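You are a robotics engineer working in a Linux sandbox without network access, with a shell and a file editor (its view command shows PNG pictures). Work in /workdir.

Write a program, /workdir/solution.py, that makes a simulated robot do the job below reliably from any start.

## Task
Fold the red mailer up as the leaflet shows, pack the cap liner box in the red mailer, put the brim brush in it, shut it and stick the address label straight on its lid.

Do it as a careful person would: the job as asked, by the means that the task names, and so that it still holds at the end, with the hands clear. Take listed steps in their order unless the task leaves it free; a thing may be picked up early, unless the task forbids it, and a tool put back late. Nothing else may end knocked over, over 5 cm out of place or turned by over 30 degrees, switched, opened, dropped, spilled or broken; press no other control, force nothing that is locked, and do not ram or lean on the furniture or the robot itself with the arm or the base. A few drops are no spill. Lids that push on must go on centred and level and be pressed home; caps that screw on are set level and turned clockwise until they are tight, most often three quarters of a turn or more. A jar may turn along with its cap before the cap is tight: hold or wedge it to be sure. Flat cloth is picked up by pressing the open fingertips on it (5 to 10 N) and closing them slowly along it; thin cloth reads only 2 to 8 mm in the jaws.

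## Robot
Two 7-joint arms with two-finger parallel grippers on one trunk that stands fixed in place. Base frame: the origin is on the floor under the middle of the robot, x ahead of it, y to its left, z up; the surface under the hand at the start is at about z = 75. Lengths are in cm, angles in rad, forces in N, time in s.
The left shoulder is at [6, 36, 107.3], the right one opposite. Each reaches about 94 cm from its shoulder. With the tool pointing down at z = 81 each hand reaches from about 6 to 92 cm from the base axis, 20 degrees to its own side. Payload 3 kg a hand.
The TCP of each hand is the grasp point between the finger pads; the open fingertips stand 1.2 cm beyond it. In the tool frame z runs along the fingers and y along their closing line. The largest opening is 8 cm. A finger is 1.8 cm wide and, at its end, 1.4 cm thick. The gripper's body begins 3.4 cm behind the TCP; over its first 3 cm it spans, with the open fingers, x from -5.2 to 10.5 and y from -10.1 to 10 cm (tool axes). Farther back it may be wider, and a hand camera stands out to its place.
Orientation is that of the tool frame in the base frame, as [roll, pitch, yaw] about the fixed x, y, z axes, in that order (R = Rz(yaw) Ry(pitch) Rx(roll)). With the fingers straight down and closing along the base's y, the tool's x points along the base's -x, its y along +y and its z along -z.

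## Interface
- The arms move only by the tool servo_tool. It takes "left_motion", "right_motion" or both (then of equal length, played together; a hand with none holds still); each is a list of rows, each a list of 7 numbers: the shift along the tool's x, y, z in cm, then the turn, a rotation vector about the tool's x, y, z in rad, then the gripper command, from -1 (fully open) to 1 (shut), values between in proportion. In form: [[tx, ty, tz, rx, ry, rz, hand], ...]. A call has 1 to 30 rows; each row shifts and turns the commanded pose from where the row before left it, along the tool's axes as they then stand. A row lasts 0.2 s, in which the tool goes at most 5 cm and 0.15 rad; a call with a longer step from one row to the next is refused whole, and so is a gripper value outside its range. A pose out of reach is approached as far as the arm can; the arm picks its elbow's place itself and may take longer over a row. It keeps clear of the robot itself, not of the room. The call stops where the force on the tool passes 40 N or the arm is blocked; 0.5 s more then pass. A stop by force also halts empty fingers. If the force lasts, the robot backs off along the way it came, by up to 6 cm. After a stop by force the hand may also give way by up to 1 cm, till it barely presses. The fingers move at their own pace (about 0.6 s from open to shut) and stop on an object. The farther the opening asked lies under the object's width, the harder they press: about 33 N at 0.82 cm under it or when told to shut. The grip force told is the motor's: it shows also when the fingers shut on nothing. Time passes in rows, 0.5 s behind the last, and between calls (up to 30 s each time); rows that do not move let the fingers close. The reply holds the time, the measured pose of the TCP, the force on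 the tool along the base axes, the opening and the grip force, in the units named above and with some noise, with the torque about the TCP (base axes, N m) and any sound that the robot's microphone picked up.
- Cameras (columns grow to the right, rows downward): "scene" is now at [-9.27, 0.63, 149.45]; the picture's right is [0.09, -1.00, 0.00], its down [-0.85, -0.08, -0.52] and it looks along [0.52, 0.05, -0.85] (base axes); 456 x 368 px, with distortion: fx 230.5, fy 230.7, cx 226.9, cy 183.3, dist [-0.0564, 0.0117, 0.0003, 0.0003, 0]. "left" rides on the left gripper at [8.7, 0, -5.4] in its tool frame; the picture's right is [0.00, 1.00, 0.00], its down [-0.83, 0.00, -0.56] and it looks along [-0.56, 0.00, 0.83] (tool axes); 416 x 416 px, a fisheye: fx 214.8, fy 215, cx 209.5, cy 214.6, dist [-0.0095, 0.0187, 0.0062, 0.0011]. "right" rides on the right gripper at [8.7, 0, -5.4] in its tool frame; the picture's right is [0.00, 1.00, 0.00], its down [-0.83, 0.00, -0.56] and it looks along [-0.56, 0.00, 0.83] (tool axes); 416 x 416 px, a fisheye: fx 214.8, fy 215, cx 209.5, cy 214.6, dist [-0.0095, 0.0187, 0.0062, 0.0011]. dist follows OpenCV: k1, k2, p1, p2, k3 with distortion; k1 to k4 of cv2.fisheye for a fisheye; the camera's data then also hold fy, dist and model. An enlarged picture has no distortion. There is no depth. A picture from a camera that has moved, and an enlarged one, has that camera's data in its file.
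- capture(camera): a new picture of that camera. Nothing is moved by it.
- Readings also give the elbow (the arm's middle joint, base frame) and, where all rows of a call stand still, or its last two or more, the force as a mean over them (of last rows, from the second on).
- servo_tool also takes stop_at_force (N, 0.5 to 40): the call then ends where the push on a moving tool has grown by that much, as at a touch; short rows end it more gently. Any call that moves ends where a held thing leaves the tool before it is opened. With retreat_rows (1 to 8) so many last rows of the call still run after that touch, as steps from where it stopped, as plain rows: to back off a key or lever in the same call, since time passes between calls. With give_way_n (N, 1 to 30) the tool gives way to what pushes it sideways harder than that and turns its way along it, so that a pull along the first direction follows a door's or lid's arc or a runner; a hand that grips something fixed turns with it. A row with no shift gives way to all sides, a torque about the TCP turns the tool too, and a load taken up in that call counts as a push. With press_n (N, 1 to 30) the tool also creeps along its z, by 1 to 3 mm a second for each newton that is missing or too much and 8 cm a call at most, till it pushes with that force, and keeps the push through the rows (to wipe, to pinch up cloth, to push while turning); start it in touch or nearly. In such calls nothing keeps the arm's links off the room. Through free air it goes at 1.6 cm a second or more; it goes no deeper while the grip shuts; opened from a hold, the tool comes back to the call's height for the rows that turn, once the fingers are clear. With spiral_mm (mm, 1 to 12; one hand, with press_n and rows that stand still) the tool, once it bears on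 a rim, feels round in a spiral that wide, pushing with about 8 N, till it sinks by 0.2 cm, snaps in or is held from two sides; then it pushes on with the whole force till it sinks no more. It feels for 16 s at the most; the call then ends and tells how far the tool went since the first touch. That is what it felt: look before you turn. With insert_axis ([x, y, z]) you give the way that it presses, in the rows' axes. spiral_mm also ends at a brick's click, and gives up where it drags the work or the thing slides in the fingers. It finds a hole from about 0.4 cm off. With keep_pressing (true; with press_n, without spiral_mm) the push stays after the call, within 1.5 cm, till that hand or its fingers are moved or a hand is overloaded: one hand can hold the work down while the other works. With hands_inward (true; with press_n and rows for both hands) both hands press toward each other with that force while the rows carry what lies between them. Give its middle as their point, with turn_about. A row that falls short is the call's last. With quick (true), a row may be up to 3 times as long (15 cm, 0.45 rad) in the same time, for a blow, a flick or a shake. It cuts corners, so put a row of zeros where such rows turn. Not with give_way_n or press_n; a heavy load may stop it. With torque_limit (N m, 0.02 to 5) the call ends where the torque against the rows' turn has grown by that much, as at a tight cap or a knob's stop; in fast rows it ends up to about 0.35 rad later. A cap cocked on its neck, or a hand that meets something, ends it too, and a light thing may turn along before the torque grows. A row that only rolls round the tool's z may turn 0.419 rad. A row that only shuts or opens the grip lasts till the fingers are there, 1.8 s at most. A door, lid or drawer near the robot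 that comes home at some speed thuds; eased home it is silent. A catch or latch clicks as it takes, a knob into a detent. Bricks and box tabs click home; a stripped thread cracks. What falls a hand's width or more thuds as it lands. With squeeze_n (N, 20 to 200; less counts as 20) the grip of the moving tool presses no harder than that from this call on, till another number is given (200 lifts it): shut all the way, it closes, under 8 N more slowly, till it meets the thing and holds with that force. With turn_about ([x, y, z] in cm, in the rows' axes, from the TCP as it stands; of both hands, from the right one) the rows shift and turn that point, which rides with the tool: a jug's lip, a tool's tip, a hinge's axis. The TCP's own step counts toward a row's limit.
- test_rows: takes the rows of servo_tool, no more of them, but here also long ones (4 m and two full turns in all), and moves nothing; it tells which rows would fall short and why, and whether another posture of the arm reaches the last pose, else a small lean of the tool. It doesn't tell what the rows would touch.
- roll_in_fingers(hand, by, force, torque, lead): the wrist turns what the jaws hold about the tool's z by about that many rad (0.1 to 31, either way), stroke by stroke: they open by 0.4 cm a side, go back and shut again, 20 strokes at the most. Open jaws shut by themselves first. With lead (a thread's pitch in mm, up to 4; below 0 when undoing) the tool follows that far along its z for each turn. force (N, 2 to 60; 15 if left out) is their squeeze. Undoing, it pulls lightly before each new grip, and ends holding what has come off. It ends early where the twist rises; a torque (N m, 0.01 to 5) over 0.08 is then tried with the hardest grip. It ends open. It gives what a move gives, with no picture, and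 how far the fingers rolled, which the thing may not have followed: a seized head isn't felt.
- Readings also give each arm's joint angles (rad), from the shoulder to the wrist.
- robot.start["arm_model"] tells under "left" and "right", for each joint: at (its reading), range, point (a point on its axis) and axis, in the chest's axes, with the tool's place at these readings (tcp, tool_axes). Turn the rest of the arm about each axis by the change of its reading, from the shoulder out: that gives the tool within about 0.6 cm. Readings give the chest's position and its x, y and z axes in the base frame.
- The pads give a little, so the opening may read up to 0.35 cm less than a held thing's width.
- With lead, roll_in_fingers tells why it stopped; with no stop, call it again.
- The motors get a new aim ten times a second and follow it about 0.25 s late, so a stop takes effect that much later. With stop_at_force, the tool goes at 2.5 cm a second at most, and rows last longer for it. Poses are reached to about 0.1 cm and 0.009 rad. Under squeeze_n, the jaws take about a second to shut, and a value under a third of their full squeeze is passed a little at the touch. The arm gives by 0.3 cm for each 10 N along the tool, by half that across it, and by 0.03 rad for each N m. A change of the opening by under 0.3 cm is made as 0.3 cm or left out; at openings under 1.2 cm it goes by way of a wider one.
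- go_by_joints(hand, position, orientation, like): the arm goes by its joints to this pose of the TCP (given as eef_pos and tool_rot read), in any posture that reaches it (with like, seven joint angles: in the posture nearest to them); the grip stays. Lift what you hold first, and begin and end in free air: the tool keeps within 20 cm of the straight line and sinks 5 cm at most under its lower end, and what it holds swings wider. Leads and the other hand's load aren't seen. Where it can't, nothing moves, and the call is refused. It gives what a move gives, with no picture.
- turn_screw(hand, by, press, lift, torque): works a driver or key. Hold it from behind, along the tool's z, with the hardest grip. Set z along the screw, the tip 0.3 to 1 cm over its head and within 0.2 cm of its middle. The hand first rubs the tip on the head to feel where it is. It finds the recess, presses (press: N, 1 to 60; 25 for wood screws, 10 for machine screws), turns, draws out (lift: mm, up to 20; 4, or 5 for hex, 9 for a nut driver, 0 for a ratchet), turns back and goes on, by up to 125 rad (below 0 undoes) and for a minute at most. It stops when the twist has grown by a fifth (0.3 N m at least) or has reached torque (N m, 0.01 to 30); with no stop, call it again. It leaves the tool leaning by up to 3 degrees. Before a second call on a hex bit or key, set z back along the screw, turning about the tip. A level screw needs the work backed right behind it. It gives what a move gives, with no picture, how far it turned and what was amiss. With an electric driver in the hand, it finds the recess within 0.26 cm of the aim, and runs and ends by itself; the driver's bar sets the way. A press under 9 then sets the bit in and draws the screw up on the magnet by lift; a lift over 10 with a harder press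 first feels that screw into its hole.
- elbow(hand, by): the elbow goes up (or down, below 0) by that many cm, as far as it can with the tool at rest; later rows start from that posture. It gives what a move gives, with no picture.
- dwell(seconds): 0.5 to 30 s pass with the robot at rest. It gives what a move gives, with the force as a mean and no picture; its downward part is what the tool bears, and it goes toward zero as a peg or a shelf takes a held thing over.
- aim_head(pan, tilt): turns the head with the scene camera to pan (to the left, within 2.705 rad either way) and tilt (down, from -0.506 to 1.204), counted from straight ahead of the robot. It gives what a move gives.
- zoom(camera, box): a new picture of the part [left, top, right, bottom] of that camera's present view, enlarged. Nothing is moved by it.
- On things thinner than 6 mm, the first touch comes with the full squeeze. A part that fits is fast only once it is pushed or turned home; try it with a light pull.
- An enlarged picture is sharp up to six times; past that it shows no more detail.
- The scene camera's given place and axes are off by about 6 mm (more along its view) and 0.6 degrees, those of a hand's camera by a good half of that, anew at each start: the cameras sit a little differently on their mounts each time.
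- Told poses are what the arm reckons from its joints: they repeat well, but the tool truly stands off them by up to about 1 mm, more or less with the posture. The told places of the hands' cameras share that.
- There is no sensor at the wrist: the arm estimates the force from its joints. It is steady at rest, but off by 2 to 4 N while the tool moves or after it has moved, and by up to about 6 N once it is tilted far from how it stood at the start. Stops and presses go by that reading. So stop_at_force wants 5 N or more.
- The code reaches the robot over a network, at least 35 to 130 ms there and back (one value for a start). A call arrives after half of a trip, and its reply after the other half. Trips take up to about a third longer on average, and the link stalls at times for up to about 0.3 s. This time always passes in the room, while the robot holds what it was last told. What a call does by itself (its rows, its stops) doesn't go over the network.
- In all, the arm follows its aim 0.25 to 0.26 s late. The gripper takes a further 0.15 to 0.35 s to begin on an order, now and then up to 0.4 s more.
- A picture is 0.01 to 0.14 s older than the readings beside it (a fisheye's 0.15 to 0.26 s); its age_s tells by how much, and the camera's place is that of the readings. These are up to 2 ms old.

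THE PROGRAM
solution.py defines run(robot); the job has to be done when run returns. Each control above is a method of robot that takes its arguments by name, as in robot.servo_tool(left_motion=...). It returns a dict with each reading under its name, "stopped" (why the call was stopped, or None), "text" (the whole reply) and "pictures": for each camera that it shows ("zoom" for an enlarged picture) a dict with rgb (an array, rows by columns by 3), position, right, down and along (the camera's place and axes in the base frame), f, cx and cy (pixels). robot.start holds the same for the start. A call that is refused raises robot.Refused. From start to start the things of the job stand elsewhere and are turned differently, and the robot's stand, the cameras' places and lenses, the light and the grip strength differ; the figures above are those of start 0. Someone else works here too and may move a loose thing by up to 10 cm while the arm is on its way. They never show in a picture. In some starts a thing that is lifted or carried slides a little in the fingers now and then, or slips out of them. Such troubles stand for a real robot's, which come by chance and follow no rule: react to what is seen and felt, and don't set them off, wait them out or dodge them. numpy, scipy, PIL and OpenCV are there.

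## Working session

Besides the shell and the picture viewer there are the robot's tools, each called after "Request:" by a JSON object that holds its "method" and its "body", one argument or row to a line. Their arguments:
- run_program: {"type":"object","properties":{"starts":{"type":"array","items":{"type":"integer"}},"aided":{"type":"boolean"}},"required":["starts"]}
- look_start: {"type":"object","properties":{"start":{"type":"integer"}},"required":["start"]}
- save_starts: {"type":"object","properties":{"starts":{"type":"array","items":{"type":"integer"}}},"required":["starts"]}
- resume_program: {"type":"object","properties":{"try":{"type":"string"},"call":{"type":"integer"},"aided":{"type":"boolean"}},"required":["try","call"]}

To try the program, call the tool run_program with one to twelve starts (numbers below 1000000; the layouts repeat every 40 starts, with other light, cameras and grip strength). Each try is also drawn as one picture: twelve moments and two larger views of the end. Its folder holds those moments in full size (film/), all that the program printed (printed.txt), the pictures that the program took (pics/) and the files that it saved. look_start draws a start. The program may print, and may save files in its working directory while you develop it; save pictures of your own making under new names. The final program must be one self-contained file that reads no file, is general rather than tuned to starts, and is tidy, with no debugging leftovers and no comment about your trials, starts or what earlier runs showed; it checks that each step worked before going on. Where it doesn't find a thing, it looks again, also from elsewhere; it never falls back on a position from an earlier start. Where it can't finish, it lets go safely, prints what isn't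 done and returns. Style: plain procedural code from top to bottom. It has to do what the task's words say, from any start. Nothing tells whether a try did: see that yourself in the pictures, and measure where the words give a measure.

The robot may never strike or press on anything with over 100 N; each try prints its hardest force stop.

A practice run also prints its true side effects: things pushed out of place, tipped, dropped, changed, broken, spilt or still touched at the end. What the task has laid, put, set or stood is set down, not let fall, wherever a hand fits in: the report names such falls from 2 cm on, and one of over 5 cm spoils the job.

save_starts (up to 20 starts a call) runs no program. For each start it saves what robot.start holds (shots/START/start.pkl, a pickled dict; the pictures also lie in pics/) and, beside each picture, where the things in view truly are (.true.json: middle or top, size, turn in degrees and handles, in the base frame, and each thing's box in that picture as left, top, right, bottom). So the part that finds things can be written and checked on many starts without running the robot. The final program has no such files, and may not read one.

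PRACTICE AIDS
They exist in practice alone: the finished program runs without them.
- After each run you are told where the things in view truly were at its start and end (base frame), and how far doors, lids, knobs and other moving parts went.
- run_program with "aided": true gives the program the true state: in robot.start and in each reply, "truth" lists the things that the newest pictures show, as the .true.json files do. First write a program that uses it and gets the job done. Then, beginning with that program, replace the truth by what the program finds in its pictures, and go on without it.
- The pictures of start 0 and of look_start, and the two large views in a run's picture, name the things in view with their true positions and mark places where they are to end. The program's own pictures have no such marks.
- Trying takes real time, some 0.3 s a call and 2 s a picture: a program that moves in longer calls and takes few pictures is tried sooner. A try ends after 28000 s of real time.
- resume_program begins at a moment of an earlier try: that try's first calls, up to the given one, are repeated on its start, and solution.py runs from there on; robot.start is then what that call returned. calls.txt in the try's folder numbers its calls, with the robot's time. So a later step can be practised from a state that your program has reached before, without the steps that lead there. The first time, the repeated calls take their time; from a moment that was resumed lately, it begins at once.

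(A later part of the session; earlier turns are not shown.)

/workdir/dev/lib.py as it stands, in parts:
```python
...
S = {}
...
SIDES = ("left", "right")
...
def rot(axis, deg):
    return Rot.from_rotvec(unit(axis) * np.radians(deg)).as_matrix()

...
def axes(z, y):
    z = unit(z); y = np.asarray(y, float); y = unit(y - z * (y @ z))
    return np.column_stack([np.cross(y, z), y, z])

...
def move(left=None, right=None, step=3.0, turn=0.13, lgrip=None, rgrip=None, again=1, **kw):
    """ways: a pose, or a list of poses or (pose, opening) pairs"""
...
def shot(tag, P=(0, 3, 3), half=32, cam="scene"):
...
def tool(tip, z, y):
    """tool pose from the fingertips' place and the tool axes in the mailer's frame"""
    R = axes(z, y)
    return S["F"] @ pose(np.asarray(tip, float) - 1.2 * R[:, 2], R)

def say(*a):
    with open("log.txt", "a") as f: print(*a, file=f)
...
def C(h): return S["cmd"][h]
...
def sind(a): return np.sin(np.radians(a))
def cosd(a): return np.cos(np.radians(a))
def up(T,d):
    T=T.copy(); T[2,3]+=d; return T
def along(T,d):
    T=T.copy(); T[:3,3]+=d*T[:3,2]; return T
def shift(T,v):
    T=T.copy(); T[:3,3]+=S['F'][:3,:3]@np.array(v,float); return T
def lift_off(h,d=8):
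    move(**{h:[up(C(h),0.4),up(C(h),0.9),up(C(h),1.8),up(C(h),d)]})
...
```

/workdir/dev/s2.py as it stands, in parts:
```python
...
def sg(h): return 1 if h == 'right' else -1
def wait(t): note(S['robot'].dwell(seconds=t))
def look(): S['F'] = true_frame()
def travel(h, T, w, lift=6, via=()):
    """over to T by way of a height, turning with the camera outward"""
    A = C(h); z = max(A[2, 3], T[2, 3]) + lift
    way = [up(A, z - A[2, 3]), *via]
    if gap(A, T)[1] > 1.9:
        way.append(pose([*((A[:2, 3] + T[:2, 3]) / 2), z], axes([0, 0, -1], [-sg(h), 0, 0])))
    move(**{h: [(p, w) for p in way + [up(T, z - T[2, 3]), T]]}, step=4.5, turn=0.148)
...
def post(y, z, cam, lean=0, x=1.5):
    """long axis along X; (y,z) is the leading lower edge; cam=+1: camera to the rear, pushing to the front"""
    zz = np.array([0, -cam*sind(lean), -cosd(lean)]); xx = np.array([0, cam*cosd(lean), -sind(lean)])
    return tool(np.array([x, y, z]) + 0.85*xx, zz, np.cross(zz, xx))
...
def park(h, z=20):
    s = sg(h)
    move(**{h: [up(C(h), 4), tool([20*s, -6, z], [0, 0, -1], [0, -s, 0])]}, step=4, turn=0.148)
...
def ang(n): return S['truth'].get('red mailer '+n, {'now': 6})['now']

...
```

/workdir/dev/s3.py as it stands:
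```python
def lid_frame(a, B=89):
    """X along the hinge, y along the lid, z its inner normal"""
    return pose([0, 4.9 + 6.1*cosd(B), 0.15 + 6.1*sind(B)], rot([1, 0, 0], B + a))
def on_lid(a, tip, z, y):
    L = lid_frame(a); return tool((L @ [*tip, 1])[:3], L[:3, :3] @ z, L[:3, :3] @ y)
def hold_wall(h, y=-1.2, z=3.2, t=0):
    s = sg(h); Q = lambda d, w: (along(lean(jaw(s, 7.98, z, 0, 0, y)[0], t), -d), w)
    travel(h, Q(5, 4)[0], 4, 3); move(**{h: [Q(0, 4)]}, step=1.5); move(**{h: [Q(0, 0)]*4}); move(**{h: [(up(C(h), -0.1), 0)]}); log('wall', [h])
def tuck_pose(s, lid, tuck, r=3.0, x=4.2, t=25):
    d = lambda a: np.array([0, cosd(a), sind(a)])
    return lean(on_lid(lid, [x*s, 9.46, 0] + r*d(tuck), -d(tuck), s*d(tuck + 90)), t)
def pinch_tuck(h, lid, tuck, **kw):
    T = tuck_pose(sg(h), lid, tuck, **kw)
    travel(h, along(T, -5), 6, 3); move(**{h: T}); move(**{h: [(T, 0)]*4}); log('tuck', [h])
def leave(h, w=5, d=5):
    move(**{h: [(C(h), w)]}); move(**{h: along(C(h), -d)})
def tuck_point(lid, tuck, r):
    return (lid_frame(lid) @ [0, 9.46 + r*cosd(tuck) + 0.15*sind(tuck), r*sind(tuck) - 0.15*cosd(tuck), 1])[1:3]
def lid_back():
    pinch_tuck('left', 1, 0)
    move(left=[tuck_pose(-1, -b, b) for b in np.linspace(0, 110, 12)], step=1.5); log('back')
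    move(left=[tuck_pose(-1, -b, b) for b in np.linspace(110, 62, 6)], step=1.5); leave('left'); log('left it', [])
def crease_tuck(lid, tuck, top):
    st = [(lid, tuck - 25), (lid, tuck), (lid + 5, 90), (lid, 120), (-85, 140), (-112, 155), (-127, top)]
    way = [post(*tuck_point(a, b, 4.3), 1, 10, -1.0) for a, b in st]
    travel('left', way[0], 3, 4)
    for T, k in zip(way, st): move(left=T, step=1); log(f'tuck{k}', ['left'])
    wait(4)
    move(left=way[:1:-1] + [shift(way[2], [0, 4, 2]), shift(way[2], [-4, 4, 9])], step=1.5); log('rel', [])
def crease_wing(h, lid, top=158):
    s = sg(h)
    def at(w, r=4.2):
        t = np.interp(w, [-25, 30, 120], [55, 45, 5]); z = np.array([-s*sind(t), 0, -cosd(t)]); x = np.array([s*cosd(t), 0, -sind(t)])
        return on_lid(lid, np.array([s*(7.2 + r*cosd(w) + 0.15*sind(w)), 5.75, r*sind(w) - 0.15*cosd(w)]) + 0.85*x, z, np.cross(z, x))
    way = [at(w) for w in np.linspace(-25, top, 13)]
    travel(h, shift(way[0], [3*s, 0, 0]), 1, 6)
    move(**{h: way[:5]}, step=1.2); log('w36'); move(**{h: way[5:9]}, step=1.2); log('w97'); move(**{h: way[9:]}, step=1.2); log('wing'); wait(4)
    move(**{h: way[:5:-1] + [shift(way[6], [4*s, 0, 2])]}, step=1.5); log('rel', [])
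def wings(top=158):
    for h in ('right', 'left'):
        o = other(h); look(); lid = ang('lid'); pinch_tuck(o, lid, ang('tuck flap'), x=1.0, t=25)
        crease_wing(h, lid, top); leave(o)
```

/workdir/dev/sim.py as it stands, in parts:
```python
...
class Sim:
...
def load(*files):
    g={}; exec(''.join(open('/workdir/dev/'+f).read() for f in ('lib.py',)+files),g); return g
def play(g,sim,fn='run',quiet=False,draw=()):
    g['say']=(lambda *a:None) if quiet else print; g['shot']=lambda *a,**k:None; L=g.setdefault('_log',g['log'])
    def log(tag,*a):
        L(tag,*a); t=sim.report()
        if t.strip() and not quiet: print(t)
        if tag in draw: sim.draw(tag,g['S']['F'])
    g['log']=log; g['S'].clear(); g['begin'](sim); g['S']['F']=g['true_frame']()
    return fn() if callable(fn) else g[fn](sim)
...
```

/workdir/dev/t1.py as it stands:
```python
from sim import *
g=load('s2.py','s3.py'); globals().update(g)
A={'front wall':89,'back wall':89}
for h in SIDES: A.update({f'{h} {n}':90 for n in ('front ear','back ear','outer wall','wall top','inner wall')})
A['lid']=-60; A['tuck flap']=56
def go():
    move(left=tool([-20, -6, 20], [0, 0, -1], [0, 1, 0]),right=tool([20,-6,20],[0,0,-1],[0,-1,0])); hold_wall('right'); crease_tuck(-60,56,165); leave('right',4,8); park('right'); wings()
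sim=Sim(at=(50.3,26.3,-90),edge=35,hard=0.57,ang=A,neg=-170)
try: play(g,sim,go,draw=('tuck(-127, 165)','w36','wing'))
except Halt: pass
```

```bash
cd /workdir/dev; python3 - <<'EOF'
s=open('s3.py').read()
a=s.index('def crease_tuck'); b=s.index('def crease_wing')
s=s[:a]+s[b:]
s=s.replace("[55, 45, 5]","[42, 38, 15]").replace("x=1.0, t=25","x=3.0, t=30")
s+='''
def behind(a, u, t, x=-1.0):
    """the leading edge of L's fingertips on the lid's outer face"""
    return post(*(lid_frame(a) @ [0, u, -0.15, 1])[1:3], 1, t, x)
def push_tuck(y, z, t=30, x=1.0): return post(y, z, -1, t, x)
def shut(lid):
    look(); hold_wall('right', -1.5, 4.6, 35)
    A = np.linspace(lid - 10, 30, 12); U = lambda a: np.interp(a, [-70, -20, 0, 30, 50], [8.2, 7.5, 7.3, 7.3, 7]); t = lambda a: np.interp(a, [-70, -30, 0, 30, 50], [35, 35, 25, 10, 0])
    way = [behind(a, U(a), t(a)) for a in A]
    travel('left', shift(way[0], [0, 3, 0]), 4, 10)
    move(left=way[:4], step=1.2); log('l1'); move(left=way[4:8], step=1.2); log('l2'); move(left=way[8:], step=1.2); log('l30')
    leave('right', 4, 6); log('free')
    move(right=[(push_tuck(-11, 4), 4), push_tuck(-5.4, 3.5)], step=2); log('stop')
    move(left=[behind(a, U(a), t(a)) for a in (36, 42, 47)], step=1); log('l47')
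'''
open('s3.py','w').write(s)
EOF
sed -i "s/hold_wall('right'); crease_tuck(-60,56,165); leave('right',4,8); park('right'); wings()/wings(); park('left'); park('right'); shut(ang('lid'))/; s/draw=.*)$/draw=('l1','l2','l30','stop','l47'))/" t1.py; echo "./ts \$1 \$2 | sed -E 's/ (L|R)(Fe|Be|o|t|i)=[0-9]+//g; s/ +R[+-]p?:R[io]=[0-9]+//g' | grep -v '^ *$'" > tq; chmod +x tq; ./tq
```

```text
[tuck] L tip[-3.0, 13.81, 13.53] f[-0.1, 0.2, 0.2] @[50.3, 26.3, 75.2] -90 t0 F=89 B=89 lid=-63 tuck=57
[w36] L tip[-3.05, 13.81, 13.55] f[-2.1, 0.5, 0.6] w0.3 R tip[11.42, 9.28, 10.48] f[2.2, -0.5, -1.1] @[50.1, 26.2, 75.3] -90 t1 F=89 B=87 lid=-62 tuck=57 Rw=39
          R-:Rw=3
[w97] L tip[-3.06, 13.83, 13.53] f[-2.6, 1.0, -0.2] w0.3 R tip[7.69, 8.34, 12.33] f[2.8, -1.1, 0.1] @[50.2, 26.2, 75.2] -90 t1 F=89 B=88 lid=-61 tuck=56 Rw=96
          R+:Rw=4 R-:Rw=3
[wing] L tip[-3.04, 13.82, 13.5] f[-1.6, 0.6, -0.8] w0.3 R tip[4.24, 9.43, 10.26] f[2.5, -0.6, 2.3] @[50.2, 26.2, 75.2] -90 t0 F=89 B=88 lid=-61 tuck=56 Rw=157
          R+:Rw=3 R-:Rw=1
[rel] @[50.2, 26.1, 75.2] -90 t1 F=89 B=89 lid=-62 tuck=56 Rw=90
          R+:Rw=3
[tuck] R tip[3.0, 13.8, 13.53] f[0.1, 0.2, 0.2] @[50.2, 26.1, 75.2] -90 t0 F=89 B=90 lid=-63 tuck=57 Rw=90
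[w36] L tip[-11.42, 9.29, 10.49] f[-2.5, 0.1, -0.6] w0.99 R tip[3.05, 13.8, 13.55] f[2.3, -0.1, 0.2] @[50.0, 26.3, 75.3] -90 t1 F=89 B=88 lid=-61 tuck=56 Lw=39 Rw=90
      L+:Lw=3 L-:Lw=2    
[w97] L tip[-7.7, 8.34, 12.34] f[-3.2, -0.4, 0.2] w1.01 R tip[3.07, 13.81, 13.53] f[2.8, 0.2, -0.2] @[49.9, 26.5, 75.4] -90 t2 F=89 B=87 lid=-61 tuck=57 Lw=98 Rw=90
      L+:Lw=3 L-:Lw=5    
[wing] L tip[-4.24, 9.42, 10.26] f[-2.6, -0.5, 2.3] w0.99 R tip[3.04, 13.81, 13.51] f[1.6, 0.6, -0.8] @[49.9, 26.5, 75.3] -90 t1 F=89 B=87 lid=-61 tuck=57 Lw=159 Rw=90
      L-:Lw=6     near0.2(5, 5)
[rel] @[50.1, 26.6, 75.4] -90 t2 F=89 B=89 lid=-63 tuck=57 Lw=91 Rw=90
      L-:Lw=3     near0.2(5, 5)
[wall] R tip[7.98, -1.52, 4.59] f[-0.1, -0.3, 3.1] @[50.0, 26.6, 75.2] -90 t0 F=89 B=87 lid=-62 tuck=56 Lw=91 Rw=90
[l1] L tip[-1.0, 11.38, 11.18] f[-0.1, 0.9, -0.2] w4.0 R tip[7.98, -1.56, 4.58] f[-0.1, -2.0, 2.7] @[50.0, 26.6, 75.2] -90 t0 F=89 B=91 lid=-46 tuck=56 Lw=91 Rw=90
      L+:lid=1 L.box:tuck=1
[l2] L tip[-1.0, 7.02, 13.18] f[-0.3, 3.1, 1.0] w4.0 R tip[7.98, -1.6, 4.58] f[0.3, -4.0, 2.0] @[49.9, 26.7, 75.2] -90 t0 F=89 B=91 lid=-12 tuck=56 Lw=91 Rw=90
      L+:lid=3
  stopped: force 54.6
  stopped: force 56.3
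[STOP] L tip[-0.99, 4.0, 12.86] f[-9.6, 34.6, 16.4] w3.88 R tip[8.09, -2.13, 4.7] f[7.0, -27.9, 1.1] @[48.9, 26.6, 75.4] -85 t2 F=89 B=91 lid=1 tuck=56 Lw=91 Rw=88
      L+:lid=42 R.box:Rw=31
```

```bash
cd /workdir/dev; python3 - <<'EOF'
s=open('s3.py').read()
a=s.index('def behind')
s=s[:a]+'''def behind(a, u, t, x=-2.0):
    """the leading edge of L's fingertips on the lid's outer face"""
    return post(*(lid_frame(a) @ [0, u, -0.15, 1])[1:3], 1, t, x)
def facing(y, z, t=42, x=2.0):
    """R's fingertips' middle; the tool leans to the front"""
    return tool([x, y, z], [0, sind(t), -cosd(t)], [-1, 0, 0])
def shut(lid):
    look(); T = facing(-5.05, 6.25, 35)
    travel('right', along(T, -2), 5, 3); move(right=[along(T, -0.3)]); move(right=[up(T, -0.45)], step=0.2); log('hold')
    A = np.linspace(lid - 10, 28, 12); U = lambda a: np.interp(a, [-70, -20, 0, 30, 50], [8.6, 7.8, 7.5, 7.2, 6.6]); t = lambda a: np.interp(a, [-70, -30, 0, 30, 50], [42, 40, 30, 20, 15])
    way = [behind(a, U(a), t(a)) for a in A]
    travel('left', shift(way[0], [0, 3, 0]), 3, 10)
    move(left=way[:4], step=1.2); log('l1'); move(left=way[4:8], step=1.2); log('l2'); move(left=way[8:], step=1.2); log('l28')
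    move(right=[facing(-6, 6.8, 35), facing(-11, 8, 42), facing(-12, 14, 42)], step=2); log('free')
    move(left=[behind(a, U(a), t(a)) for a in (34, 40, 46)], step=1); log('l46')
    def on_tuck(a, th, r=4.3): return facing(*(lid_frame(a) @ [0, 9.46 + r*cosd(th) + 0.5*sind(th), r*sind(th) - 0.5*cosd(th), 1])[1:3])
    move(right=[on_tuck(46, th) for th in (35, 56, 70, 85)], step=1); log('t85')
    move(right=[on_tuck(46, th) for th in (100, 116)], step=1); log('t116')
    move(left=[behind(a, 6.6, 15) for a in (52, 58, 64)], right=[on_tuck(a, th, r) for a, th, r in ((52, 116, 4), (58, 114, 3.4), (64, 110, 2.7))], step=0.7); log('in')
    move(right=[along(C('right'), -6)]); log('away')
    move(left=[behind(a, 7, 10) for a in (70, 78, 85, 90)], step=0.7); log('l90')
    move(left=up(C('left'), 5)); log('up')
'''
open('s3.py','w').write(s)
EOF
sed -i "s/wings(); park('left'); park('right'); shut/shut/; s/draw=.*)$/draw=('l1','l28','l46','t116','in','up'))/; s/^A\['lid'\]=-60;/A['left lid wing']=A['right lid wing']=86; A['lid']=-60;/" t1.py; ./tq
```

```text
[hold] L tip[-20.0, -6.0, 20.0] f[-0.0, 0.0, -0.0] w8.0 R tip[2.01, -5.18, 6.1] f[0.5, -3.2, 10.3] @[50.3, 26.3, 75.2] -90 t0 F=91 B=87 lid=-62 tuck=56 Lw=86 Rw=86
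      R+:F=6 R-:F=5
[l1] L tip[-2.0, 11.63, 11.31] f[0.1, 0.7, -0.3] w3.0 R tip[2.01, -5.16, 6.0] f[0.6, -3.4, 7.0] @[50.4, 26.3, 75.2] -90 t0 F=91 B=91 lid=-46 tuck=56 Lw=86 Rw=86
      L+:lid=1 L.box:tuck=0 R+:F=6 R-:F=5 MISSleft0.6
[l2] L tip[-2.0, 7.18, 13.33] f[0.1, 3.0, 1.1] w3.0 R tip[2.01, -5.18, 6.01] f[0.7, -4.1, 6.9] @[50.5, 26.3, 75.2] -90 t0 F=91 B=91 lid=-12 tuck=56 Lw=86 Rw=86
      L+:lid=4 L-:lid=1 R+:F=5 R-:F=3
[l28] L tip[-2.0, 2.71, 12.51] f[0.0, 2.2, 1.9] w3.0 R tip[2.01, -5.15, 6.01] f[0.6, -2.9, 7.1] @[50.5, 26.3, 75.2] -90 t0 F=91 B=91 lid=25 tuck=56 Lw=86 Rw=86
      L+:lid=3 L-:lid=2 R+:F=5 R-:F=3
[free] L tip[-2.0, 2.66, 12.45] f[-0.0, 0.2, 0.1] w3.0 R tip[2.0, -12.0, 14.0] f[-0.0, -0.0, 0.0] @[49.8, 26.3, 76.8] -90 t20 F=89 B=91 lid=-18 tuck=56 Lw=86 Rw=86
      L+:lid=5 L-:lid=1 R+:F=4 R-:F=2
[l46] L tip[-2.0, 1.18, 10.87] f[-0.0, 0.1, 0.1] w3.0 R tip[2.0, -12.0, 14.0] f[-0.0, 0.0, 0.0] @[49.3, 26.3, 77.7] -90 t32 F=89 B=91 lid=-17 tuck=56 Lw=86 Rw=86
      L+:lid=3 L-:lid=0 L.box:lid=0 L.box:tuck=3
[t85] L tip[-2.0, 1.25, 10.87] f[0.1, 3.3, -0.4] w3.0 R tip[2.0, -5.37, 10.63] f[0.1, -2.5, 2.3] @[49.5, 26.3, 77.4] -90 t28 F=89 B=91 lid=-8 tuck=91 Lw=86 Rw=86
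      L+:lid=3 L.box:lid=0 R.body:tuck=4 R.box:tuck=5
[t116] L tip[-2.02, 1.62, 10.83] f[-1.1, 22.0, -3.7] w2.99 R tip[2.0, -4.1, 9.29] f[0.4, -21.7, 4.7] @[49.5, 26.3, 77.1] -89 t24 F=89 B=91 lid=-6 tuck=106 Lw=85 Rw=86
      L+:lid=14 L-:lid=2 L.box:lid=6 R.body:Lw=10 R.body:Rw=10 R.body:tuck=2 R.box:tuck=5
[in] L tip[-2.01, 0.64, 9.49] f[-0.6, 30.6, 7.9] w2.99 R tip[2.01, -4.92, 7.96] f[0.9, -29.4, -5.7] @[47.2, 26.2, 76.3] -89 t13 F=89 B=91 lid=4 tuck=107 Lw=85 Rw=86
      L+:lid=19 L-:lid=6 L.box:lid=17 R.body:Lw=15 R.body:Rw=15 R.box:tuck=4
[away] L tip[-2.0, 0.01, 9.16] f[-0.0, -0.0, -0.0] w3.0 R tip[2.0, -8.26, 12.4] f[0.1, 0.0, 0.6] @[46.1, 26.2, 77.1] -90 t24 F=89 B=91 lid=-7 tuck=69 Lw=86 Rw=86
      L+:lid=12 L-:lid=2 L.box:lid=23 R.body:Lw=15 R.body:Rw=15 R.body:tuck=13 R.box:tuck=4
[l90] L tip[-2.0, -1.14, 6.39] f[0.0, 0.9, 0.4] w3.0 R tip[2.0, -8.27, 12.4] f[0.1, -0.2, 0.6] @[41.8, 26.3, 76.0] -90 t10 F=89 B=91 lid=-6 tuck=66 Lw=86 Rw=86
      L.box:lid=13 R.body:tuck=8 R.box:tuck=3
[up] L tip[-2.0, -1.15, 11.37] f[-0.0, 0.0, 0.0] w3.0 R tip[2.0, -8.26, 12.4] f[0.1, 0.3, 0.6] @[41.7, 26.3, 76.0] -90 t10 F=89 B=91 lid=-7 tuck=67 Lw=86 Rw=86
      L.box:lid=1 R.body:tuck=3 R.box:tuck=4
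```

```bash
cd /workdir/dev; python3 - <<'EOF'
s=open('s3.py').read()
a=s.index('def behind')
s=s[:a]+'''def lean_on(h, depth=0.7, t=40):
    s = sg(h); T = tool([8.47*s, 0.3, 6.41], [-s*sind(t), 0, -cosd(t)], [0, -s, 0])
    travel(h, up(T, 1), 5, 3); move(**{h: [up(T, 0.2)]}); move(**{h: [up(T, -depth)]}, step=0.2); log('hold', [h])
def straddle(p, t, w, off, x=0.0):
    """closing along Y, leaning to the front by t; p: the point off in front of the front pad's end"""
    e = np.array([0, cosd(t), sind(t)])
    return tool(np.array([x, *p]) + (off + w/2)*e, [0, sind(t), -cosd(t)], e), w
def shut(lid, tuck):
    look(); lean_on('right')
    def on_tuck(a, th, r, t, w=None):
        p = tuck_point(a, th, r)
        if w is None: w = (r*sind(th) - 0.15*cosd(th) + 0.15)/cosd(a - 1 - t)
        return straddle(p, t, w, 1.35 if a + th < 90 + t else 0)
    def on_top(a, u, t, w, down=0):
        return straddle((lid_frame(a) @ [0, u, -0.15, 1])[1:3] - [0, down], t, w, -w)
    way = [on_tuck(a, th, r, t, w) for a, th, r, t, w in ((lid, tuck - 25, 4.6, -15, 3), (lid, tuck, 4.6, -15, 3), (-48, 72, 4.6, -15, 3), (-35, 82, 4.6, -15, 3), (-20, 86, 4.6, -15, 3.5), (-8, 86, 3.3, -15, 5), (8, 90, 3.3, -15, 5))]
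    travel('left', way[0][0], 3, 5)
    move(left=way[:4], step=1.2); log('l-35'); move(left=way[4:], step=1.2); log('l8')
    move(left=[on_tuck(*k) for k in ((22, 98, 3.3, -8), (34, 108, 3.3, 0), (45, 116, 3.3, 8))], step=1); log('l45')
    move(left=[on_tuck(*k) for k in ((52, 116, 3.3, 10), (58, 115, 3.3, 12), (65, 112, 3.2, 15))], step=0.7); log('l65')
    move(left=[on_top(66, 5.6, 8, 7), on_top(72, 6.5, 0, 7)], step=0.7); log('l72')
    move(left=[on_top(a, 7.5, 0, 7) for a in (78, 84, 90)], step=0.5); log('l90')
    move(left=[on_top(91, 7.5, 0, 7, 0.2)], step=0.2); log('press')
    move(left=up(C('left'), 6), step=1.5); log('up')
'''
open('s3.py','w').write(s)
EOF
sed -i "s/shut(ang('lid'))/shut(ang('lid'),ang('tuck flap'))/; s/draw=.*)$/draw=('l-35','l8','l45','l65','l90','up'))/" t1.py; ./tq
```

```text
[hold] R tip[8.64, 0.3, 6.12] f[4.0, 0.1, 14.8] @[50.3, 26.3, 75.2] -90 t0 F=89 B=87 lid=-62 tuck=56 Lw=86 Rw=86
      R+:Rt=8 R-:Rt=7
[l-35] L tip[0.02, 10.15, 16.53] f[1.1, 1.4, 1.8] w2.99 R tip[8.62, 0.29, 5.99] f[4.1, -0.6, 9.8] @[50.3, 26.5, 75.2] -90 t0 F=89 B=91 lid=-37 tuck=79 Lw=86 Rw=86
       R+:Rt=8 R-:Rt=7
[l8] L tip[0.04, 2.98, 14.88] f[2.0, 0.1, 4.6] w5.01 R tip[8.61, 0.29, 5.98] f[3.8, -0.5, 9.5] @[50.3, 26.5, 75.2] -90 t0 F=89 B=91 lid=6 tuck=88 Lw=86 Rw=86
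       R+:Rt=6 R-:Rt=5
[l45] L tip[0.03, -0.99, 10.42] f[1.6, -4.3, 4.6] w3.98 R tip[8.6, 0.33, 5.96] f[3.5, 1.8, 9.1] @[50.3, 26.5, 75.2] -90 t0 F=89 B=89 lid=45 tuck=112 Lw=88 Rw=89
       R+:Rt=8 R-:Rt=6 near0.7(5, 5)
[l65] L tip[0.01, -1.65, 8.05] f[0.4, -4.9, 6.5] w4.93 R tip[8.6, 0.36, 5.94] f[4.0, 2.8, 7.8] @[50.4, 26.6, 75.2] -90 t0 F=89 B=87 lid=67 tuck=102 Lw=88 Rw=89
      L+:lid=8  R+:Rt=7 R-:Rt=7
[l72] L tip[-0.02, -4.53, 8.62] f[-1.0, 2.4, 3.9] w7.03 R tip[8.53, 0.29, 5.77] f[2.1, -0.4, 1.7] @[49.3, 27.1, 75.2] -84 t0 F=87 B=91 lid=65 tuck=103 Lw=88 Rw=89
      L+:lid=7 R+:Rt=6 R-:Rt=6 near1.5(5, 5)
[l90] L tip[0.02, -6.0, 6.63] f[1.1, -0.8, 3.5] w6.99 R tip[8.48, 0.3, 5.72] f[0.2, 0.2, 0.3] @[48.3, 27.2, 75.2] -81 t0 F=87 B=91 lid=87 tuck=92 Lw=88 Rw=88
      L+:lid=6
[press] L tip[0.02, -6.0, 6.33] f[0.9, -0.6, 4.4] w6.99 R tip[8.48, 0.3, 5.72] f[0.3, 0.3, 0.5] @[48.3, 27.2, 75.2] -81 t0 F=87 B=91 lid=90 tuck=90 Lw=88 Rw=88
      L+:lid=4
[up] L tip[0.0, -5.99, 12.2] f[0.0, -0.0, 0.0] w7.0 R tip[8.48, 0.3, 5.72] f[0.2, -0.0, 0.2] @[48.3, 27.2, 75.2] -81 t0 F=87 B=91 lid=83 tuck=95 Lw=88 Rw=88
      L+:lid=4
```

```bash
cd /workdir/dev; python3 - <<'EOF'
s=open('s3.py').read()
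a=s.index("    move(left=[on_top(66")
s=s[:a]+'''    move(left=[on_top(67, 4.7, 12, 7), on_top(74, 4.7, 5, 7.5)], step=0.7); log('l74')
    move(left=[on_top(a, 4.7, 0, 7.5) for a in (80, 85, 90)], step=0.3); log('l90')
    move(left=[on_top(92, 4.7, 0, 7.5, 0.3)], step=0.2); log('press')
    move(left=up(C('left'), 6), step=1.5); log('up')
'''
open('s3.py','w').write(s)
EOF
./tq | tail -9
cat > e14.py <<'EOF'
def main():
    S['edge']=35; S['bl']=-1.9
    look(); park('right'); wings(); park('left'); park('right'); shot('wings', (0, 5, 6)); look(); say('T', S['last']['time'])
    shut(ang('lid'), ang('tuck flap')); park('left'); shot('shut', (0, 0, 6), 24); lift_off('right'); park('right'); wait(10); shot('end', (0, 0, 6), 24)
EOF
./mk s2.py s3.py e14.py
```

```text
      L+:lid=8  R+:Rt=7 R-:Rt=7
[l74] L tip[0.02, -3.19, 7.61] f[1.0, -0.7, 5.5] w7.5 R tip[8.62, 0.34, 5.93] f[4.7, 1.9, 7.5] @[50.4, 26.6, 75.2] -90 t0 F=87 B=88 lid=74 tuck=98 Lw=88 Rw=89
      L+:lid=7  R+:Rt=5 R-:Rt=6
[l90] L tip[0.02, -3.46, 6.59] f[1.2, -1.1, 3.7] w7.49 R tip[8.61, 0.34, 5.92] f[4.3, 1.8, 7.2] @[50.4, 26.6, 75.2] -90 t0 F=87 B=88 lid=90 tuck=89 Lw=88 Rw=89
      L+:lid=5 R+:Rt=3 R-:Rt=6 near0.4(5, 5)
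[press] L tip[0.03, -3.45, 6.23] f[1.6, -0.9, 7.1] w7.49 R tip[8.61, 0.35, 5.92] f[4.3, 2.3, 7.2] @[50.4, 26.6, 75.2] -90 t0 F=87 B=88 lid=94 tuck=85 Lw=88 Rw=88
      L+:lid=7 R+:Rt=3 R-:Rt=6 near0.4(5, 5)
[up] L tip[0.0, -3.45, 12.02] f[-0.0, 0.0, 0.0] w7.5 R tip[8.58, 0.32, 5.9] f[3.2, 0.9, 6.6] @[50.4, 26.6, 75.2] -90 t0 F=87 B=88 lid=84 tuck=94 Lw=88 Rw=88
      L+:lid=6 R+:Rt=3 R-:Rt=7 near0.6(5, 5)
```

Request:
{"method": "resume_program", "body": {
  "try": "061_start3",
  "call": 146,
  "aided": true
}}

```text
start 3: the program ran to its end; ended at 383 s after 18 calls; force stops 3, the hardest at 59 N; side effects: cap box/cap is still touched; parcel flap is still touched; picture: runs/062_start3/film.png
truly, at the start (base frame, cm): red mailer middle [49.7, 20.3, 75.1], turned -111.0 degrees; cap liner box middle [52.3, -9.6, 76.6], turned -84.0 degrees; red mailer inside top [50.1, 20.2, 75.3], turned -111.0 degrees; brim brush middle [44.9, -10.5, 76.7], turned -84.0 degrees; address label middle [63.3, -8.4, 83.3], turned -84.0 degrees; red mailer left outer wall middle [53.9, 30.9, 75.1], turned to -0.0 degrees (shut 90.0, open 0.0); cap brush middle [65.9, -32.8, 76.6], turned -62.0 degrees; red mailer left wall top middle [55.2, 34.1, 75.1], turned to -0.0 degrees (shut 90.0, open 0.0); red mailer left back ear middle [60.7, 26.9, 75.1], turned to 0.0 degrees (shut 90.0, open 0.0); red mailer left front ear middle [46.2, 32.6, 75.1], turned to -0.0 degrees (shut 90.0, open 0.0); red mailer left inner wall middle [56.4, 37.1, 75.1], turned to -0.0 degrees (shut 90.0, open 0.0); red mailer back wall middle [57.2, 17.4, 75.1], turned to -0.0 degrees (shut 90.0, open 0.0); label feeder middle [67.3, -8.0, 79.5], turned -84.0 degrees;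 red mailer front wall middle [42.4, 23.2, 75.1], turned to 0.0 degrees (shut 90.0, open 0.0); red mailer left lid wing middle [67.8, 23.3, 75.1], turned to 0.0 degrees (shut 90.0, open 0.0); parcel board middle [57.8, -9.0, 75.4], turned -84.0 degrees
truly, at the end (base frame, cm): red mailer middle [50.6, 26.2, 75.2], turned -90.0 degrees; cap liner box middle [53.1, -7.4, 76.6], turned -96.0 degrees; red mailer inside top [51.0, 26.2, 75.3], turned -90.0 degrees; brim brush middle [44.9, -7.2, 76.7], turned -90.0 degrees; address label middle [63.6, -7.4, 83.3], turned -90.0 degrees; red mailer tuck flap middle [63.9, 26.2, 88.7], turned to 54.9 degrees (shut 90.0, open 0.0); red mailer left lid wing middle [59.6, 35.6, 83.6], turned to 0.1 degrees (shut 90.0, open 0.0); red mailer right lid wing middle [58.5, 19.1, 85.5], turned to 92.6 degrees (shut 90.0, open 0.0); red mailer lid middle [59.6, 26.2, 83.6], turned to -59.7 degrees (shut 90.0, open 0.0); red mailer left wall top middle [50.6, 34.3, 81.3], turned to 84.0 degrees (shut 90.0, open 0.0); red mailer back wall middle [55.5, 26.2, 78.2], turned to 89.9 degrees (shut 90.0, open 0.0); red mailer left outer wall middle [50.6, 34.6, 78.2], turned to 89.6 degrees (shut 90.0, open 0.0); red mailer left inner wall middle [50.6, 33.9, 78.4], turned to 95.3 degrees (shut 90.0, open 0.0); red mailer right back ear middle [53.4, 18.2, 78.1], turned to 89.4 degrees (shut 90.0, open 0.0); red mailer right wall top middle [50.6, 18.2, 81.3], turned to 86.4 degrees (shut 90.0, open 0.0); red mailer right inner wall middle [50.6, 18.6, 78.3], turned to 92.9 degrees (shut 90.0, open 0.0)
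truly, parts that move: red mailer left outer wall turns from 90 (shut) to 0 (open) degrees: -0 at the start, -0 to 89.6 on the way, 89.6 at the end; red mailer left wall top turns from 90 (shut) to 0 (open) degrees: -0 at the start, -0 to 84 on the way, 84 at the end; red mailer left back ear turns from 90 (shut) to 0 (open) degrees: 0 at the start, 0 to 0 on the way, 0 at the end; red mailer left front ear turns from 90 (shut) to 0 (open) degrees: -0 at the start, -0 to -0 on the way, -0 at the end; red mailer left inner wall turns from 90 (shut) to 0 (open) degrees: -0 at the start, -0 to 95.3 on the way, 95.3 at the end; red mailer back wall turns from 90 (shut) to 0 (open) degrees: -0 at the start, -0 to 89.9 on the way, 89.9 at the end; red mailer front wall turns from 90 (shut) to 0 (open) degrees: 0 at the start, 0 to 89.5 on the way, 89.5 at the end; red mailer left lid wing turns from 90 (shut) to 0 (open) degrees: 0 at the start, 0 to 0.1 on the way, 0.1 at the end
```

```bash
cd /workdir; cat > lq <<'EOF'
#!/bin/bash
/workdir/last $1 | sed -E 's/ (L|R)(Fe|Be|o|t|i)=[0-9]+//g'
EOF
chmod +x lq; ./lq
```

```text
/workdir/runs/062_start3
  drift left [-0.1, -0.16, 0.1] 0.010 f1 t=351.0
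[tuck] t=354.2 L tip[-3.12, 13.52, 13.85] f[0.6, 0.6, 0.7] w0.29 @[50.4, 26.2, 75.2] -90.0 t1 B=90 lid=-59 tuck=55
  drift right [0.28, 0.1, 1.83] 0.082 f28 t=357.6
  stopped: stopped in row 3 (right hand): the force on the tool passed its limit at 43 358.7
  drift right [0.22, -0.32, -0.02] 0.019 f2 t=360.8
[w36] t=360.8 L tip[-3.09, 13.54, 13.85] f[-0.9, -0.2, 0.7] w0.29 R tip[11.67, 9.34, 10.67] f[-1.5, 0.3, -1.1] w0.91 @[50.2, 26.2, 75.5] -90.0 t1 B=90 lid=-60 tuck=56 Rw=35
  drift right [-0.06, 0.02, 0.18] 0.004 f1 t=362.6
[w97] t=362.6 L tip[-3.1, 13.54, 13.86] f[-1.5, 0.9, 0.3] w0.29 R tip[7.61, 8.05, 12.63] f[0.8, -0.0, 0.3] w0.91 @[50.5, 26.2, 75.2] -90.0 t0 F=90 B=90 lid=-60 tuck=55 Rw=98
[wing] t=364.0 L tip[-3.13, 13.52, 13.84] f[-1.4, 0.4, -0.4] w0.29 R tip[4.11, 9.24, 10.24] f[0.0, 0.0, 1.0] w0.93 @[50.5, 26.2, 75.2] -90.0 t0 F=90 B=90 lid=-60 tuck=56 Rw=160
[rel] t=371.2 @[50.5, 26.2, 75.2] -90.0 t0 B=90 lid=-60 tuck=56 Rw=93
[tuck] t=379.1 R tip[2.92, 13.45, 13.81] f[-2.2, -0.2, -1.2] w0.29 @[50.6, 26.3, 75.2] -90.0 t0 B=90 lid=-60 tuck=55 Rw=93
  stopped: stopped in row 11 (left hand): the force on the tool passed its limit at 58 382.0
  stopped: stopped in row 2 (left hand): the force on the tool passed its limit at 59  383.0
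[STOP] t=383.0 L tip[-15.24, 11.76, 11.04] f[-1.7, 0.6, 6.3] w1.02 R tip[2.73, 13.33, 13.81] f[-2.5, -2.9, -0.7] w0.29 @[50.4, 26.4, 75.2] -90.0 t0 B=90 lid=-60 tuck=55 Rw=93
164 383.0 s servo_tool
08:27:21
```

```bash
cd /workdir/dev; python3 - <<'EOF'
s=open('s3.py').read()
a=s.index('def crease_wing'); b=s.index('def lean_on')
s=s[:a]+'''def crease_wing(h, lid, top=158):
    s = sg(h)
    def at(w, r=4.0):
        az = np.interp(w, [-25, 150], [-10, 35]); out = np.array([s*cosd(az), 0, sind(az)]); n = np.array([s*sind(w), 0, -cosd(w)])
        R = axes(-out*sind(40) - [0, cosd(40), 0], -out)
        return on_lid(lid, [s*(7.2 + r*cosd(w)), 5.6, r*sind(w)] + n*(0.15 + 0.85*abs(n @ R[:, 0]) + 1.3*abs(n @ R[:, 1])), R[:, 2], R[:, 1])
    way = [at(w) for w in np.linspace(-25, top, 13)]
    travel(h, shift(way[0], [3*s, 0, 3]), 0, 4); log('w0')
    move(**{h: way[:5]}, step=1.2); log('w36'); move(**{h: way[5:9]}, step=1.2); log('w97'); move(**{h: way[9:]}, step=1.2); log('wing'); wait(4)
    move(**{h: way[:5:-1] + [shift(way[6], [4*s, 0, 3])]}, step=1.5); log('rel', [])
def wings(top=158):
    look(); lid = ang('lid'); crease_wing('right', lid, top)
    pinch_tuck('right', lid, 0); leave('left'); crease_wing('left', lid, top)
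    pinch_tuck('left', lid, 0); leave('right'); park('right')
'''+s[b:]
s=s.replace("def lid_back():\n    pinch_tuck('left', 1, 0)\n","def lid_back():\n    lean_on('right')\n")
open('s3.py','w').write(s)
EOF
cat > t1.py <<'EOF'
from sim import *
g=load('s2.py','s3.py'); globals().update(g)
A={'front wall':89,'back wall':89}
for h in SIDES: A.update({f'{h} {n}':90 for n in ('front ear','back ear','outer wall','wall top','inner wall')})
def go():
    move(left=tool([-20, -6, 20], [0, 0, -1], [0, 1, 0]),right=tool([20,-6,20],[0,0,-1],[0,-1,0])); pinch_tuck('left',0,0); wings(); lid_back()
sim=Sim(at=(50.3,26.3,-90),edge=35,hard=0.57,ang=A,neg=-170)
try: play(g,sim,go,draw=('w0','w97','wing'))
except Halt: pass
EOF
./tq
```

```text
[tuck] L tip[-4.2, 5.22, 18.71] f[-0.0, 0.0, 0.0] @[50.3, 26.3, 75.2] -90 t0 F=89 B=89
[w0] L tip[-4.2, 5.22, 18.71] f[-0.0, 0.0, 0.0] w0.3 R tip[13.31, 7.91, 14.8] f[-0.0, -0.0, -0.0] @[50.3, 26.3, 75.2] -90 t0 F=89 B=89
[w36] L tip[-4.23, 5.17, 18.71] f[-1.6, -1.5, 0.2] w0.27 R tip[11.28, 3.92, 11.86] f[1.4, 1.9, -0.7] @[49.4, 26.3, 75.2] -91 t0 F=89 B=87 lid=-2 tuck=3 Rw=27
          R+:Rw=3
[w97] L tip[-4.27, 5.24, 18.75] f[-3.0, 0.9, 1.2] w0.3 R tip[8.09, 0.95, 11.92] f[2.8, -1.0, -0.6] @[49.7, 26.3, 75.2] -90 t0 F=89 B=87 tuck=2 Rw=96
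          R+:Rw=5
[wing] L tip[-4.33, 5.46, 18.73] f[-5.9, 11.5, 0.0] w0.32 R tip[4.21, 2.01, 12.12] f[6.4, -11.7, 5.2] @[50.1, 26.1, 75.2] -88 t1 F=89 B=87 lid=2 tuck=1 Rw=147
          R+:Rw=5 R.body:tuck=11
[rel] @[50.7, 25.9, 75.3] -90 t1 F=89 B=91 tuck=-1 Rw=84
          R+:Rw=3 R.body:tuck=12
[tuck] R tip[4.2, 5.23, 18.71] f[0.1, 0.0, -0.0] @[50.4, 25.5, 75.4] -90 t2 F=89 B=90 Rw=84
[w0] L tip[-13.31, 7.91, 14.8] f[0.0, -0.0, -0.0] w0.02 R tip[4.2, 5.23, 18.71] f[0.2, 0.0, -0.1] @[50.4, 25.6, 75.4] -90 t2 F=89 B=89 Rw=84
[w36] L tip[-11.28, 3.92, 11.87] f[-1.7, 1.9, -0.4] w0.02 R tip[4.23, 5.17, 18.7] f[1.5, -1.9, -0.2] @[49.5, 25.7, 75.4] -89 t2 F=89 B=87 lid=-2 tuck=3 Lw=26 Rw=84
      L+:Lw=4    
[w97] L tip[-8.09, 0.96, 11.92] f[-2.7, -0.7, -0.7] w0.02 R tip[4.26, 5.24, 18.72] f[2.6, 0.6, 0.3] @[50.2, 26.0, 75.4] -90 t2 F=89 B=88 lid=-1 tuck=1 Lw=94 Rw=84
      L+:Lw=5    
[wing] L tip[-4.2, 2.05, 12.1] f[-6.0, -9.6, 4.9] w0.02 R tip[4.33, 5.42, 18.63] f[6.1, 9.3, -3.4] @[50.6, 26.2, 75.3] -94 t1 F=89 B=88 lid=1 tuck=-1 Lw=145 Rw=84
      L+:Lw=4 L.body:tuck=11    
[rel] @[50.6, 26.5, 75.3] -90 t2 F=89 B=89 tuck=-1 Lw=83 Rw=84
      L+:Lw=4 L.body:tuck=10    
[tuck] L tip[-4.2, 5.23, 18.71] f[0.0, 0.1, -0.0] @[50.6, 26.5, 75.3] -90 t2 F=89 B=89 tuck=-1 Lw=83 Rw=84
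[hold] R tip[8.59, 0.33, 5.95] f[3.2, 1.6, 8.6] @[50.5, 26.6, 75.2] -90 t1 F=89 B=90 Lw=83 Rw=84
          R+:Rt=6  R-:Rt=5 
[back] L tip[-4.34, 13.99, 5.96] f[-5.8, 5.1, 2.7] w0.3 R tip[8.65, 0.23, 5.85] f[6.3, -3.7, 3.8] @[50.5, 26.6, 75.2] -90 t0 F=89 B=91 lid=-110 tuck=108 Lw=79 Rw=84
          L.body:Lw=5 R+:Rt=5 R-:Rt=9
[left it] @[50.5, 26.7, 75.2] -91 t0 F=89 B=90 lid=-65 tuck=62 Lw=83 Rw=84
          L.body:Lw=0 R+:Rt=5 R-:Rt=8
```

```bash
cd /workdir/dev; python3 - <<'EOF'
s=open('s3.py').read()
s=s.replace("""az = np.interp(w, [-25, 150], [-10, 35]); out = np.array([s*cosd(az), 0, sind(az)]); n = np.array([s*sind(w), 0, -cosd(w)])
        R = axes(-out*sind(40) - [0, cosd(40), 0], -out)""","""n = np.array([s*sind(w), 0, -cosd(w)])
        R = rot([1, 0, 0], np.interp(w, [0, 150], [0, 28])) @ axes([-s*sind(35), -cosd(35), 0], [-s, 0, 0])""")
s=s.replace("pinch_tuck('left', lid, 0); leave('right')","pinch_tuck('left', lid, 0); leave('right')")
s=s.replace("def tuck_pose(s, lid, tuck, r=3.0, x=4.2, t=25)","def tuck_pose(s, lid, tuck, r=3.5, x=3.2, t=22)")
open('s3.py','w').write(s)
EOF
./tq
```

```text
[tuck] L tip[-3.2, 5.23, 19.21] f[-0.0, 0.0, 0.0] @[50.3, 26.3, 75.2] -90 t0 F=89 B=89
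[w0] L tip[-3.2, 5.23, 19.21] f[-0.0, 0.0, 0.0] w0.3 R tip[13.25, 8.04, 14.8] f[-0.0, -0.0, -0.0] @[50.3, 26.3, 75.2] -90 t0 F=89 B=89
[w36] L tip[-3.24, 5.19, 19.22] f[-1.6, -1.8, 0.3] w0.3 R tip[11.37, 4.03, 11.87] f[1.6, 1.8, 0.0] @[49.5, 26.3, 75.2] -91 t0 F=89 B=87 lid=-1 tuck=3 Rw=30
          R+:Rw=4 R.body:tuck=7
[w97] L tip[-3.28, 5.24, 19.29] f[-3.2, 0.6, 2.7] w0.3 R tip[8.05, 0.96, 11.92] f[3.2, -0.7, -0.6] @[49.5, 26.3, 75.2] -90 t0 F=89 B=87 tuck=3 Rw=97
          R+:Rw=5
[wing] L tip[-3.23, 5.28, 19.28] f[-0.6, 2.1, 2.6] w0.3 R tip[3.88, 2.7, 11.91] f[1.3, -2.7, 0.3] @[50.1, 26.1, 75.2] -90 t0 F=89 B=87 lid=2 Rw=157
          R+:Rw=4
[rel] @[50.6, 25.6, 75.4] -90 t2 F=89 B=90 tuck=-1 Rw=89
          R+:Rw=6
[tuck] R tip[3.2, 5.23, 19.21] f[0.0, 0.0, -0.0] @[50.4, 25.5, 75.5] -90 t2 F=89 B=89 Rw=89
[w0] L tip[-13.25, 8.04, 14.8] f[0.0, -0.0, -0.0] w0.02 R tip[3.2, 5.23, 19.2] f[0.0, 0.0, -0.4] @[50.4, 25.5, 75.4] -90 t2 F=89 B=89 Rw=89
           MISSleft9.2
[w36] L tip[-11.37, 4.03, 11.87] f[-1.4, 2.0, 0.0] w0.02 R tip[3.24, 5.19, 19.2] f[1.4, -1.9, -0.5] @[49.7, 25.7, 75.4] -89 t2 F=89 B=87 lid=-1 tuck=2 Lw=29 Rw=89
      L+:Lw=3 L.body:tuck=7     MISSleft12.5
[w97] L tip[-8.05, 0.96, 11.92] f[-3.1, -0.8, -0.6] w0.02 R tip[3.27, 5.25, 19.22] f[3.0, 0.8, 0.2] @[50.3, 26.2, 75.3] -90 t2 F=89 B=88 lid=-1 Lw=95 Rw=89
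      L+:Lw=5     MISSleft13.4
[wing] L tip[-3.89, 2.71, 11.89] f[-2.3, -2.1, -0.6] w0.02 R tip[3.26, 5.28, 19.22] f[2.5, 2.2, 0.4] @[51.6, 26.4, 75.3] -90 t2 F=89 B=91 lid=1 tuck=-5 Lw=153 Rw=89
      L+:Lw=5    
[rel] @[50.5, 27.1, 75.5] -90 t2 F=89 B=89 Lw=87 Rw=89
      L+:Lw=4    
[tuck] L tip[-3.2, 5.23, 19.2] f[-0.0, 0.0, -0.1] @[50.5, 27.1, 75.5] -90 t2 F=89 B=89 tuck=-1 Lw=87 Rw=89
[hold] R tip[8.49, 0.31, 5.76] f[0.6, 0.3, 1.9] @[50.5, 27.1, 75.5] -90 t2 F=89 B=89 tuck=-1 Lw=87 Rw=89
[back] L tip[-3.33, 13.92, 6.42] f[-5.6, 1.6, 1.4] w0.29 R tip[8.6, 0.28, 5.72] f[5.5, -0.9, -0.7] @[47.9, 26.9, 80.0] -91 t78 F=89 B=86 lid=7 tuck=74 Lw=87 Rw=89
[left it] @[53.0, 27.0, 80.1] -93 t90 F=90 B=90 tuck=42 Lw=87 Rw=89
```

```bash
cd /workdir/dev; python3 - <<'EOF'
s=open('s3.py').read()
s=s.replace("R = rot([1, 0, 0], np.interp(w, [0, 150], [0, 28])) @ axes([-s*sind(35), -cosd(35), 0], [-s, 0, 0])","t = np.interp(w, [30, 100], [45, 35]); R = rot([1, 0, 0], np.interp(w, [-10, 40, 150], [0, 15, 28])) @ axes([-s*sind(t), -cosd(t), 0], [-1, 0, 0])")
s=s.replace("""    pinch_tuck('right', lid, 0); leave('left'); crease_wing('left', lid, top)
    pinch_tuck('left', lid, 0); leave('right'); park('right')""","""    leave('left'); look(); pinch_tuck('right', lid, 0); crease_wing('left', lid, top)
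    leave('right'); park('right'); park('left'); look(); log('wings', [])""")
s=s.replace("def lid_back():\n    lean_on('right')\n","def lid_back():\n    lean_on('right'); pinch_tuck('left', ang('lid'), 0)\n")
open('s3.py','w').write(s)
EOF
./tq
```

```text
[tuck] L tip[-3.2, 5.23, 19.21] f[-0.0, 0.0, 0.0] @[50.3, 26.3, 75.2] -90 t0 F=89 B=89
[w0] L tip[-3.2, 5.23, 19.21] f[-0.0, 0.0, 0.0] w0.3 R tip[13.27, 7.98, 14.8] f[-0.0, -0.0, -0.0] @[50.3, 26.3, 75.2] -90 t0 F=89 B=89
[w36] L tip[-3.24, 5.2, 19.24] f[-1.5, -1.7, 1.4] w0.29 R tip[11.38, 4.03, 11.87] f[1.4, 1.9, 0.1] @[49.8, 26.3, 75.2] -91 t0 F=89 B=88 lid=-1 tuck=2 Rw=31
          R+:Rw=3
[w97] L tip[-3.25, 5.25, 19.31] f[-1.9, 0.9, 3.4] w0.29 R tip[8.04, 0.96, 11.93] f[3.1, -0.9, -0.1] @[49.8, 26.2, 75.2] -90 t0 F=89 B=87 tuck=2 Rw=97
          R+:Rw=5
[wing] L tip[-3.23, 5.27, 19.27] f[-0.9, 2.0, 1.9] w0.3 R tip[3.89, 2.7, 11.91] f[1.6, -2.5, -0.0] @[50.6, 26.1, 75.2] -90 t0 F=89 B=88 lid=2 tuck=-2 Rw=156
          R+:Rw=6
[rel] @[51.2, 25.5, 75.4] -90 t2 F=89 B=91 lid=2 tuck=-4 Rw=89
          R+:Rw=4
[tuck] R tip[3.2, 5.23, 19.21] f[0.0, 0.0, 0.2] @[51.3, 25.6, 75.2] -90 t0 F=89 B=89 Rw=89
[w0] L tip[-13.27, 7.98, 14.8] f[0.0, -0.0, -0.0] w0.02 R tip[3.2, 5.23, 19.21] f[0.0, 0.0, 0.2] @[51.3, 25.6, 75.2] -90 t0 F=89 B=89 Rw=89
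[w36] L tip[-11.38, 4.03, 11.87] f[-1.4, 1.9, -0.0] w0.02 R tip[3.24, 5.2, 19.22] f[1.6, -1.7, 0.2] @[50.7, 25.7, 75.2] -89 t0 F=89 B=88 lid=-1 tuck=2 Lw=31 Rw=89
      L-:Lw=3    
[w97] L tip[-8.04, 0.96, 11.92] f[-2.9, -0.5, -0.5] w0.02 R tip[3.27, 5.25, 19.26] f[2.6, 0.5, 1.7] @[51.2, 25.8, 75.2] -90 t0 F=89 B=88 Lw=99 Rw=89
      L-:Lw=6    
[wing] L tip[-3.89, 2.7, 11.91] f[-2.4, -2.0, 0.3] w0.02 R tip[3.24, 5.27, 19.27] f[1.3, 1.6, 2.1] @[51.7, 25.9, 75.2] -90 t0 F=89 B=89 lid=2 tuck=-2 Lw=156 Rw=89
      L-:Lw=4    
[rel] @[51.8, 26.5, 75.5] -90 t2 F=89 B=91 tuck=-2 Lw=89 Rw=89
      L-:Lw=4    
[wings] @[51.8, 26.5, 75.2] -90 t0 F=89 B=89 Lw=89 Rw=89
[hold] R tip[8.63, 0.31, 6.1] f[3.8, -0.2, 13.8] @[51.8, 26.5, 75.2] -90 t0 F=89 B=89 Lw=89 Rw=89
      R+:Rt=6 R-:Rt=8
[tuck] L tip[-3.21, 5.22, 19.2] f[-0.2, -0.0, -0.1] @[51.8, 26.6, 75.2] -90 t0 F=89 B=89 Lw=89 Rw=89
          R+:Rt=7 R-:Rt=9
[back] L tip[-3.25, 13.98, 6.45] f[-1.5, 4.0, 2.9] w0.3 R tip[8.62, 0.31, 5.98] f[4.5, 0.4, 9.2] @[51.8, 26.7, 75.2] -90 t0 F=89 B=89 lid=-109 tuck=109 Lw=89 Rw=89
          R+:Rt=9 R-:Rt=26
[left it] @[51.8, 26.8, 75.2] -90 t0 F=89 B=89 lid=-64 tuck=62 Lw=89 Rw=89
          R+:Rt=6 R-:Rt=6
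```

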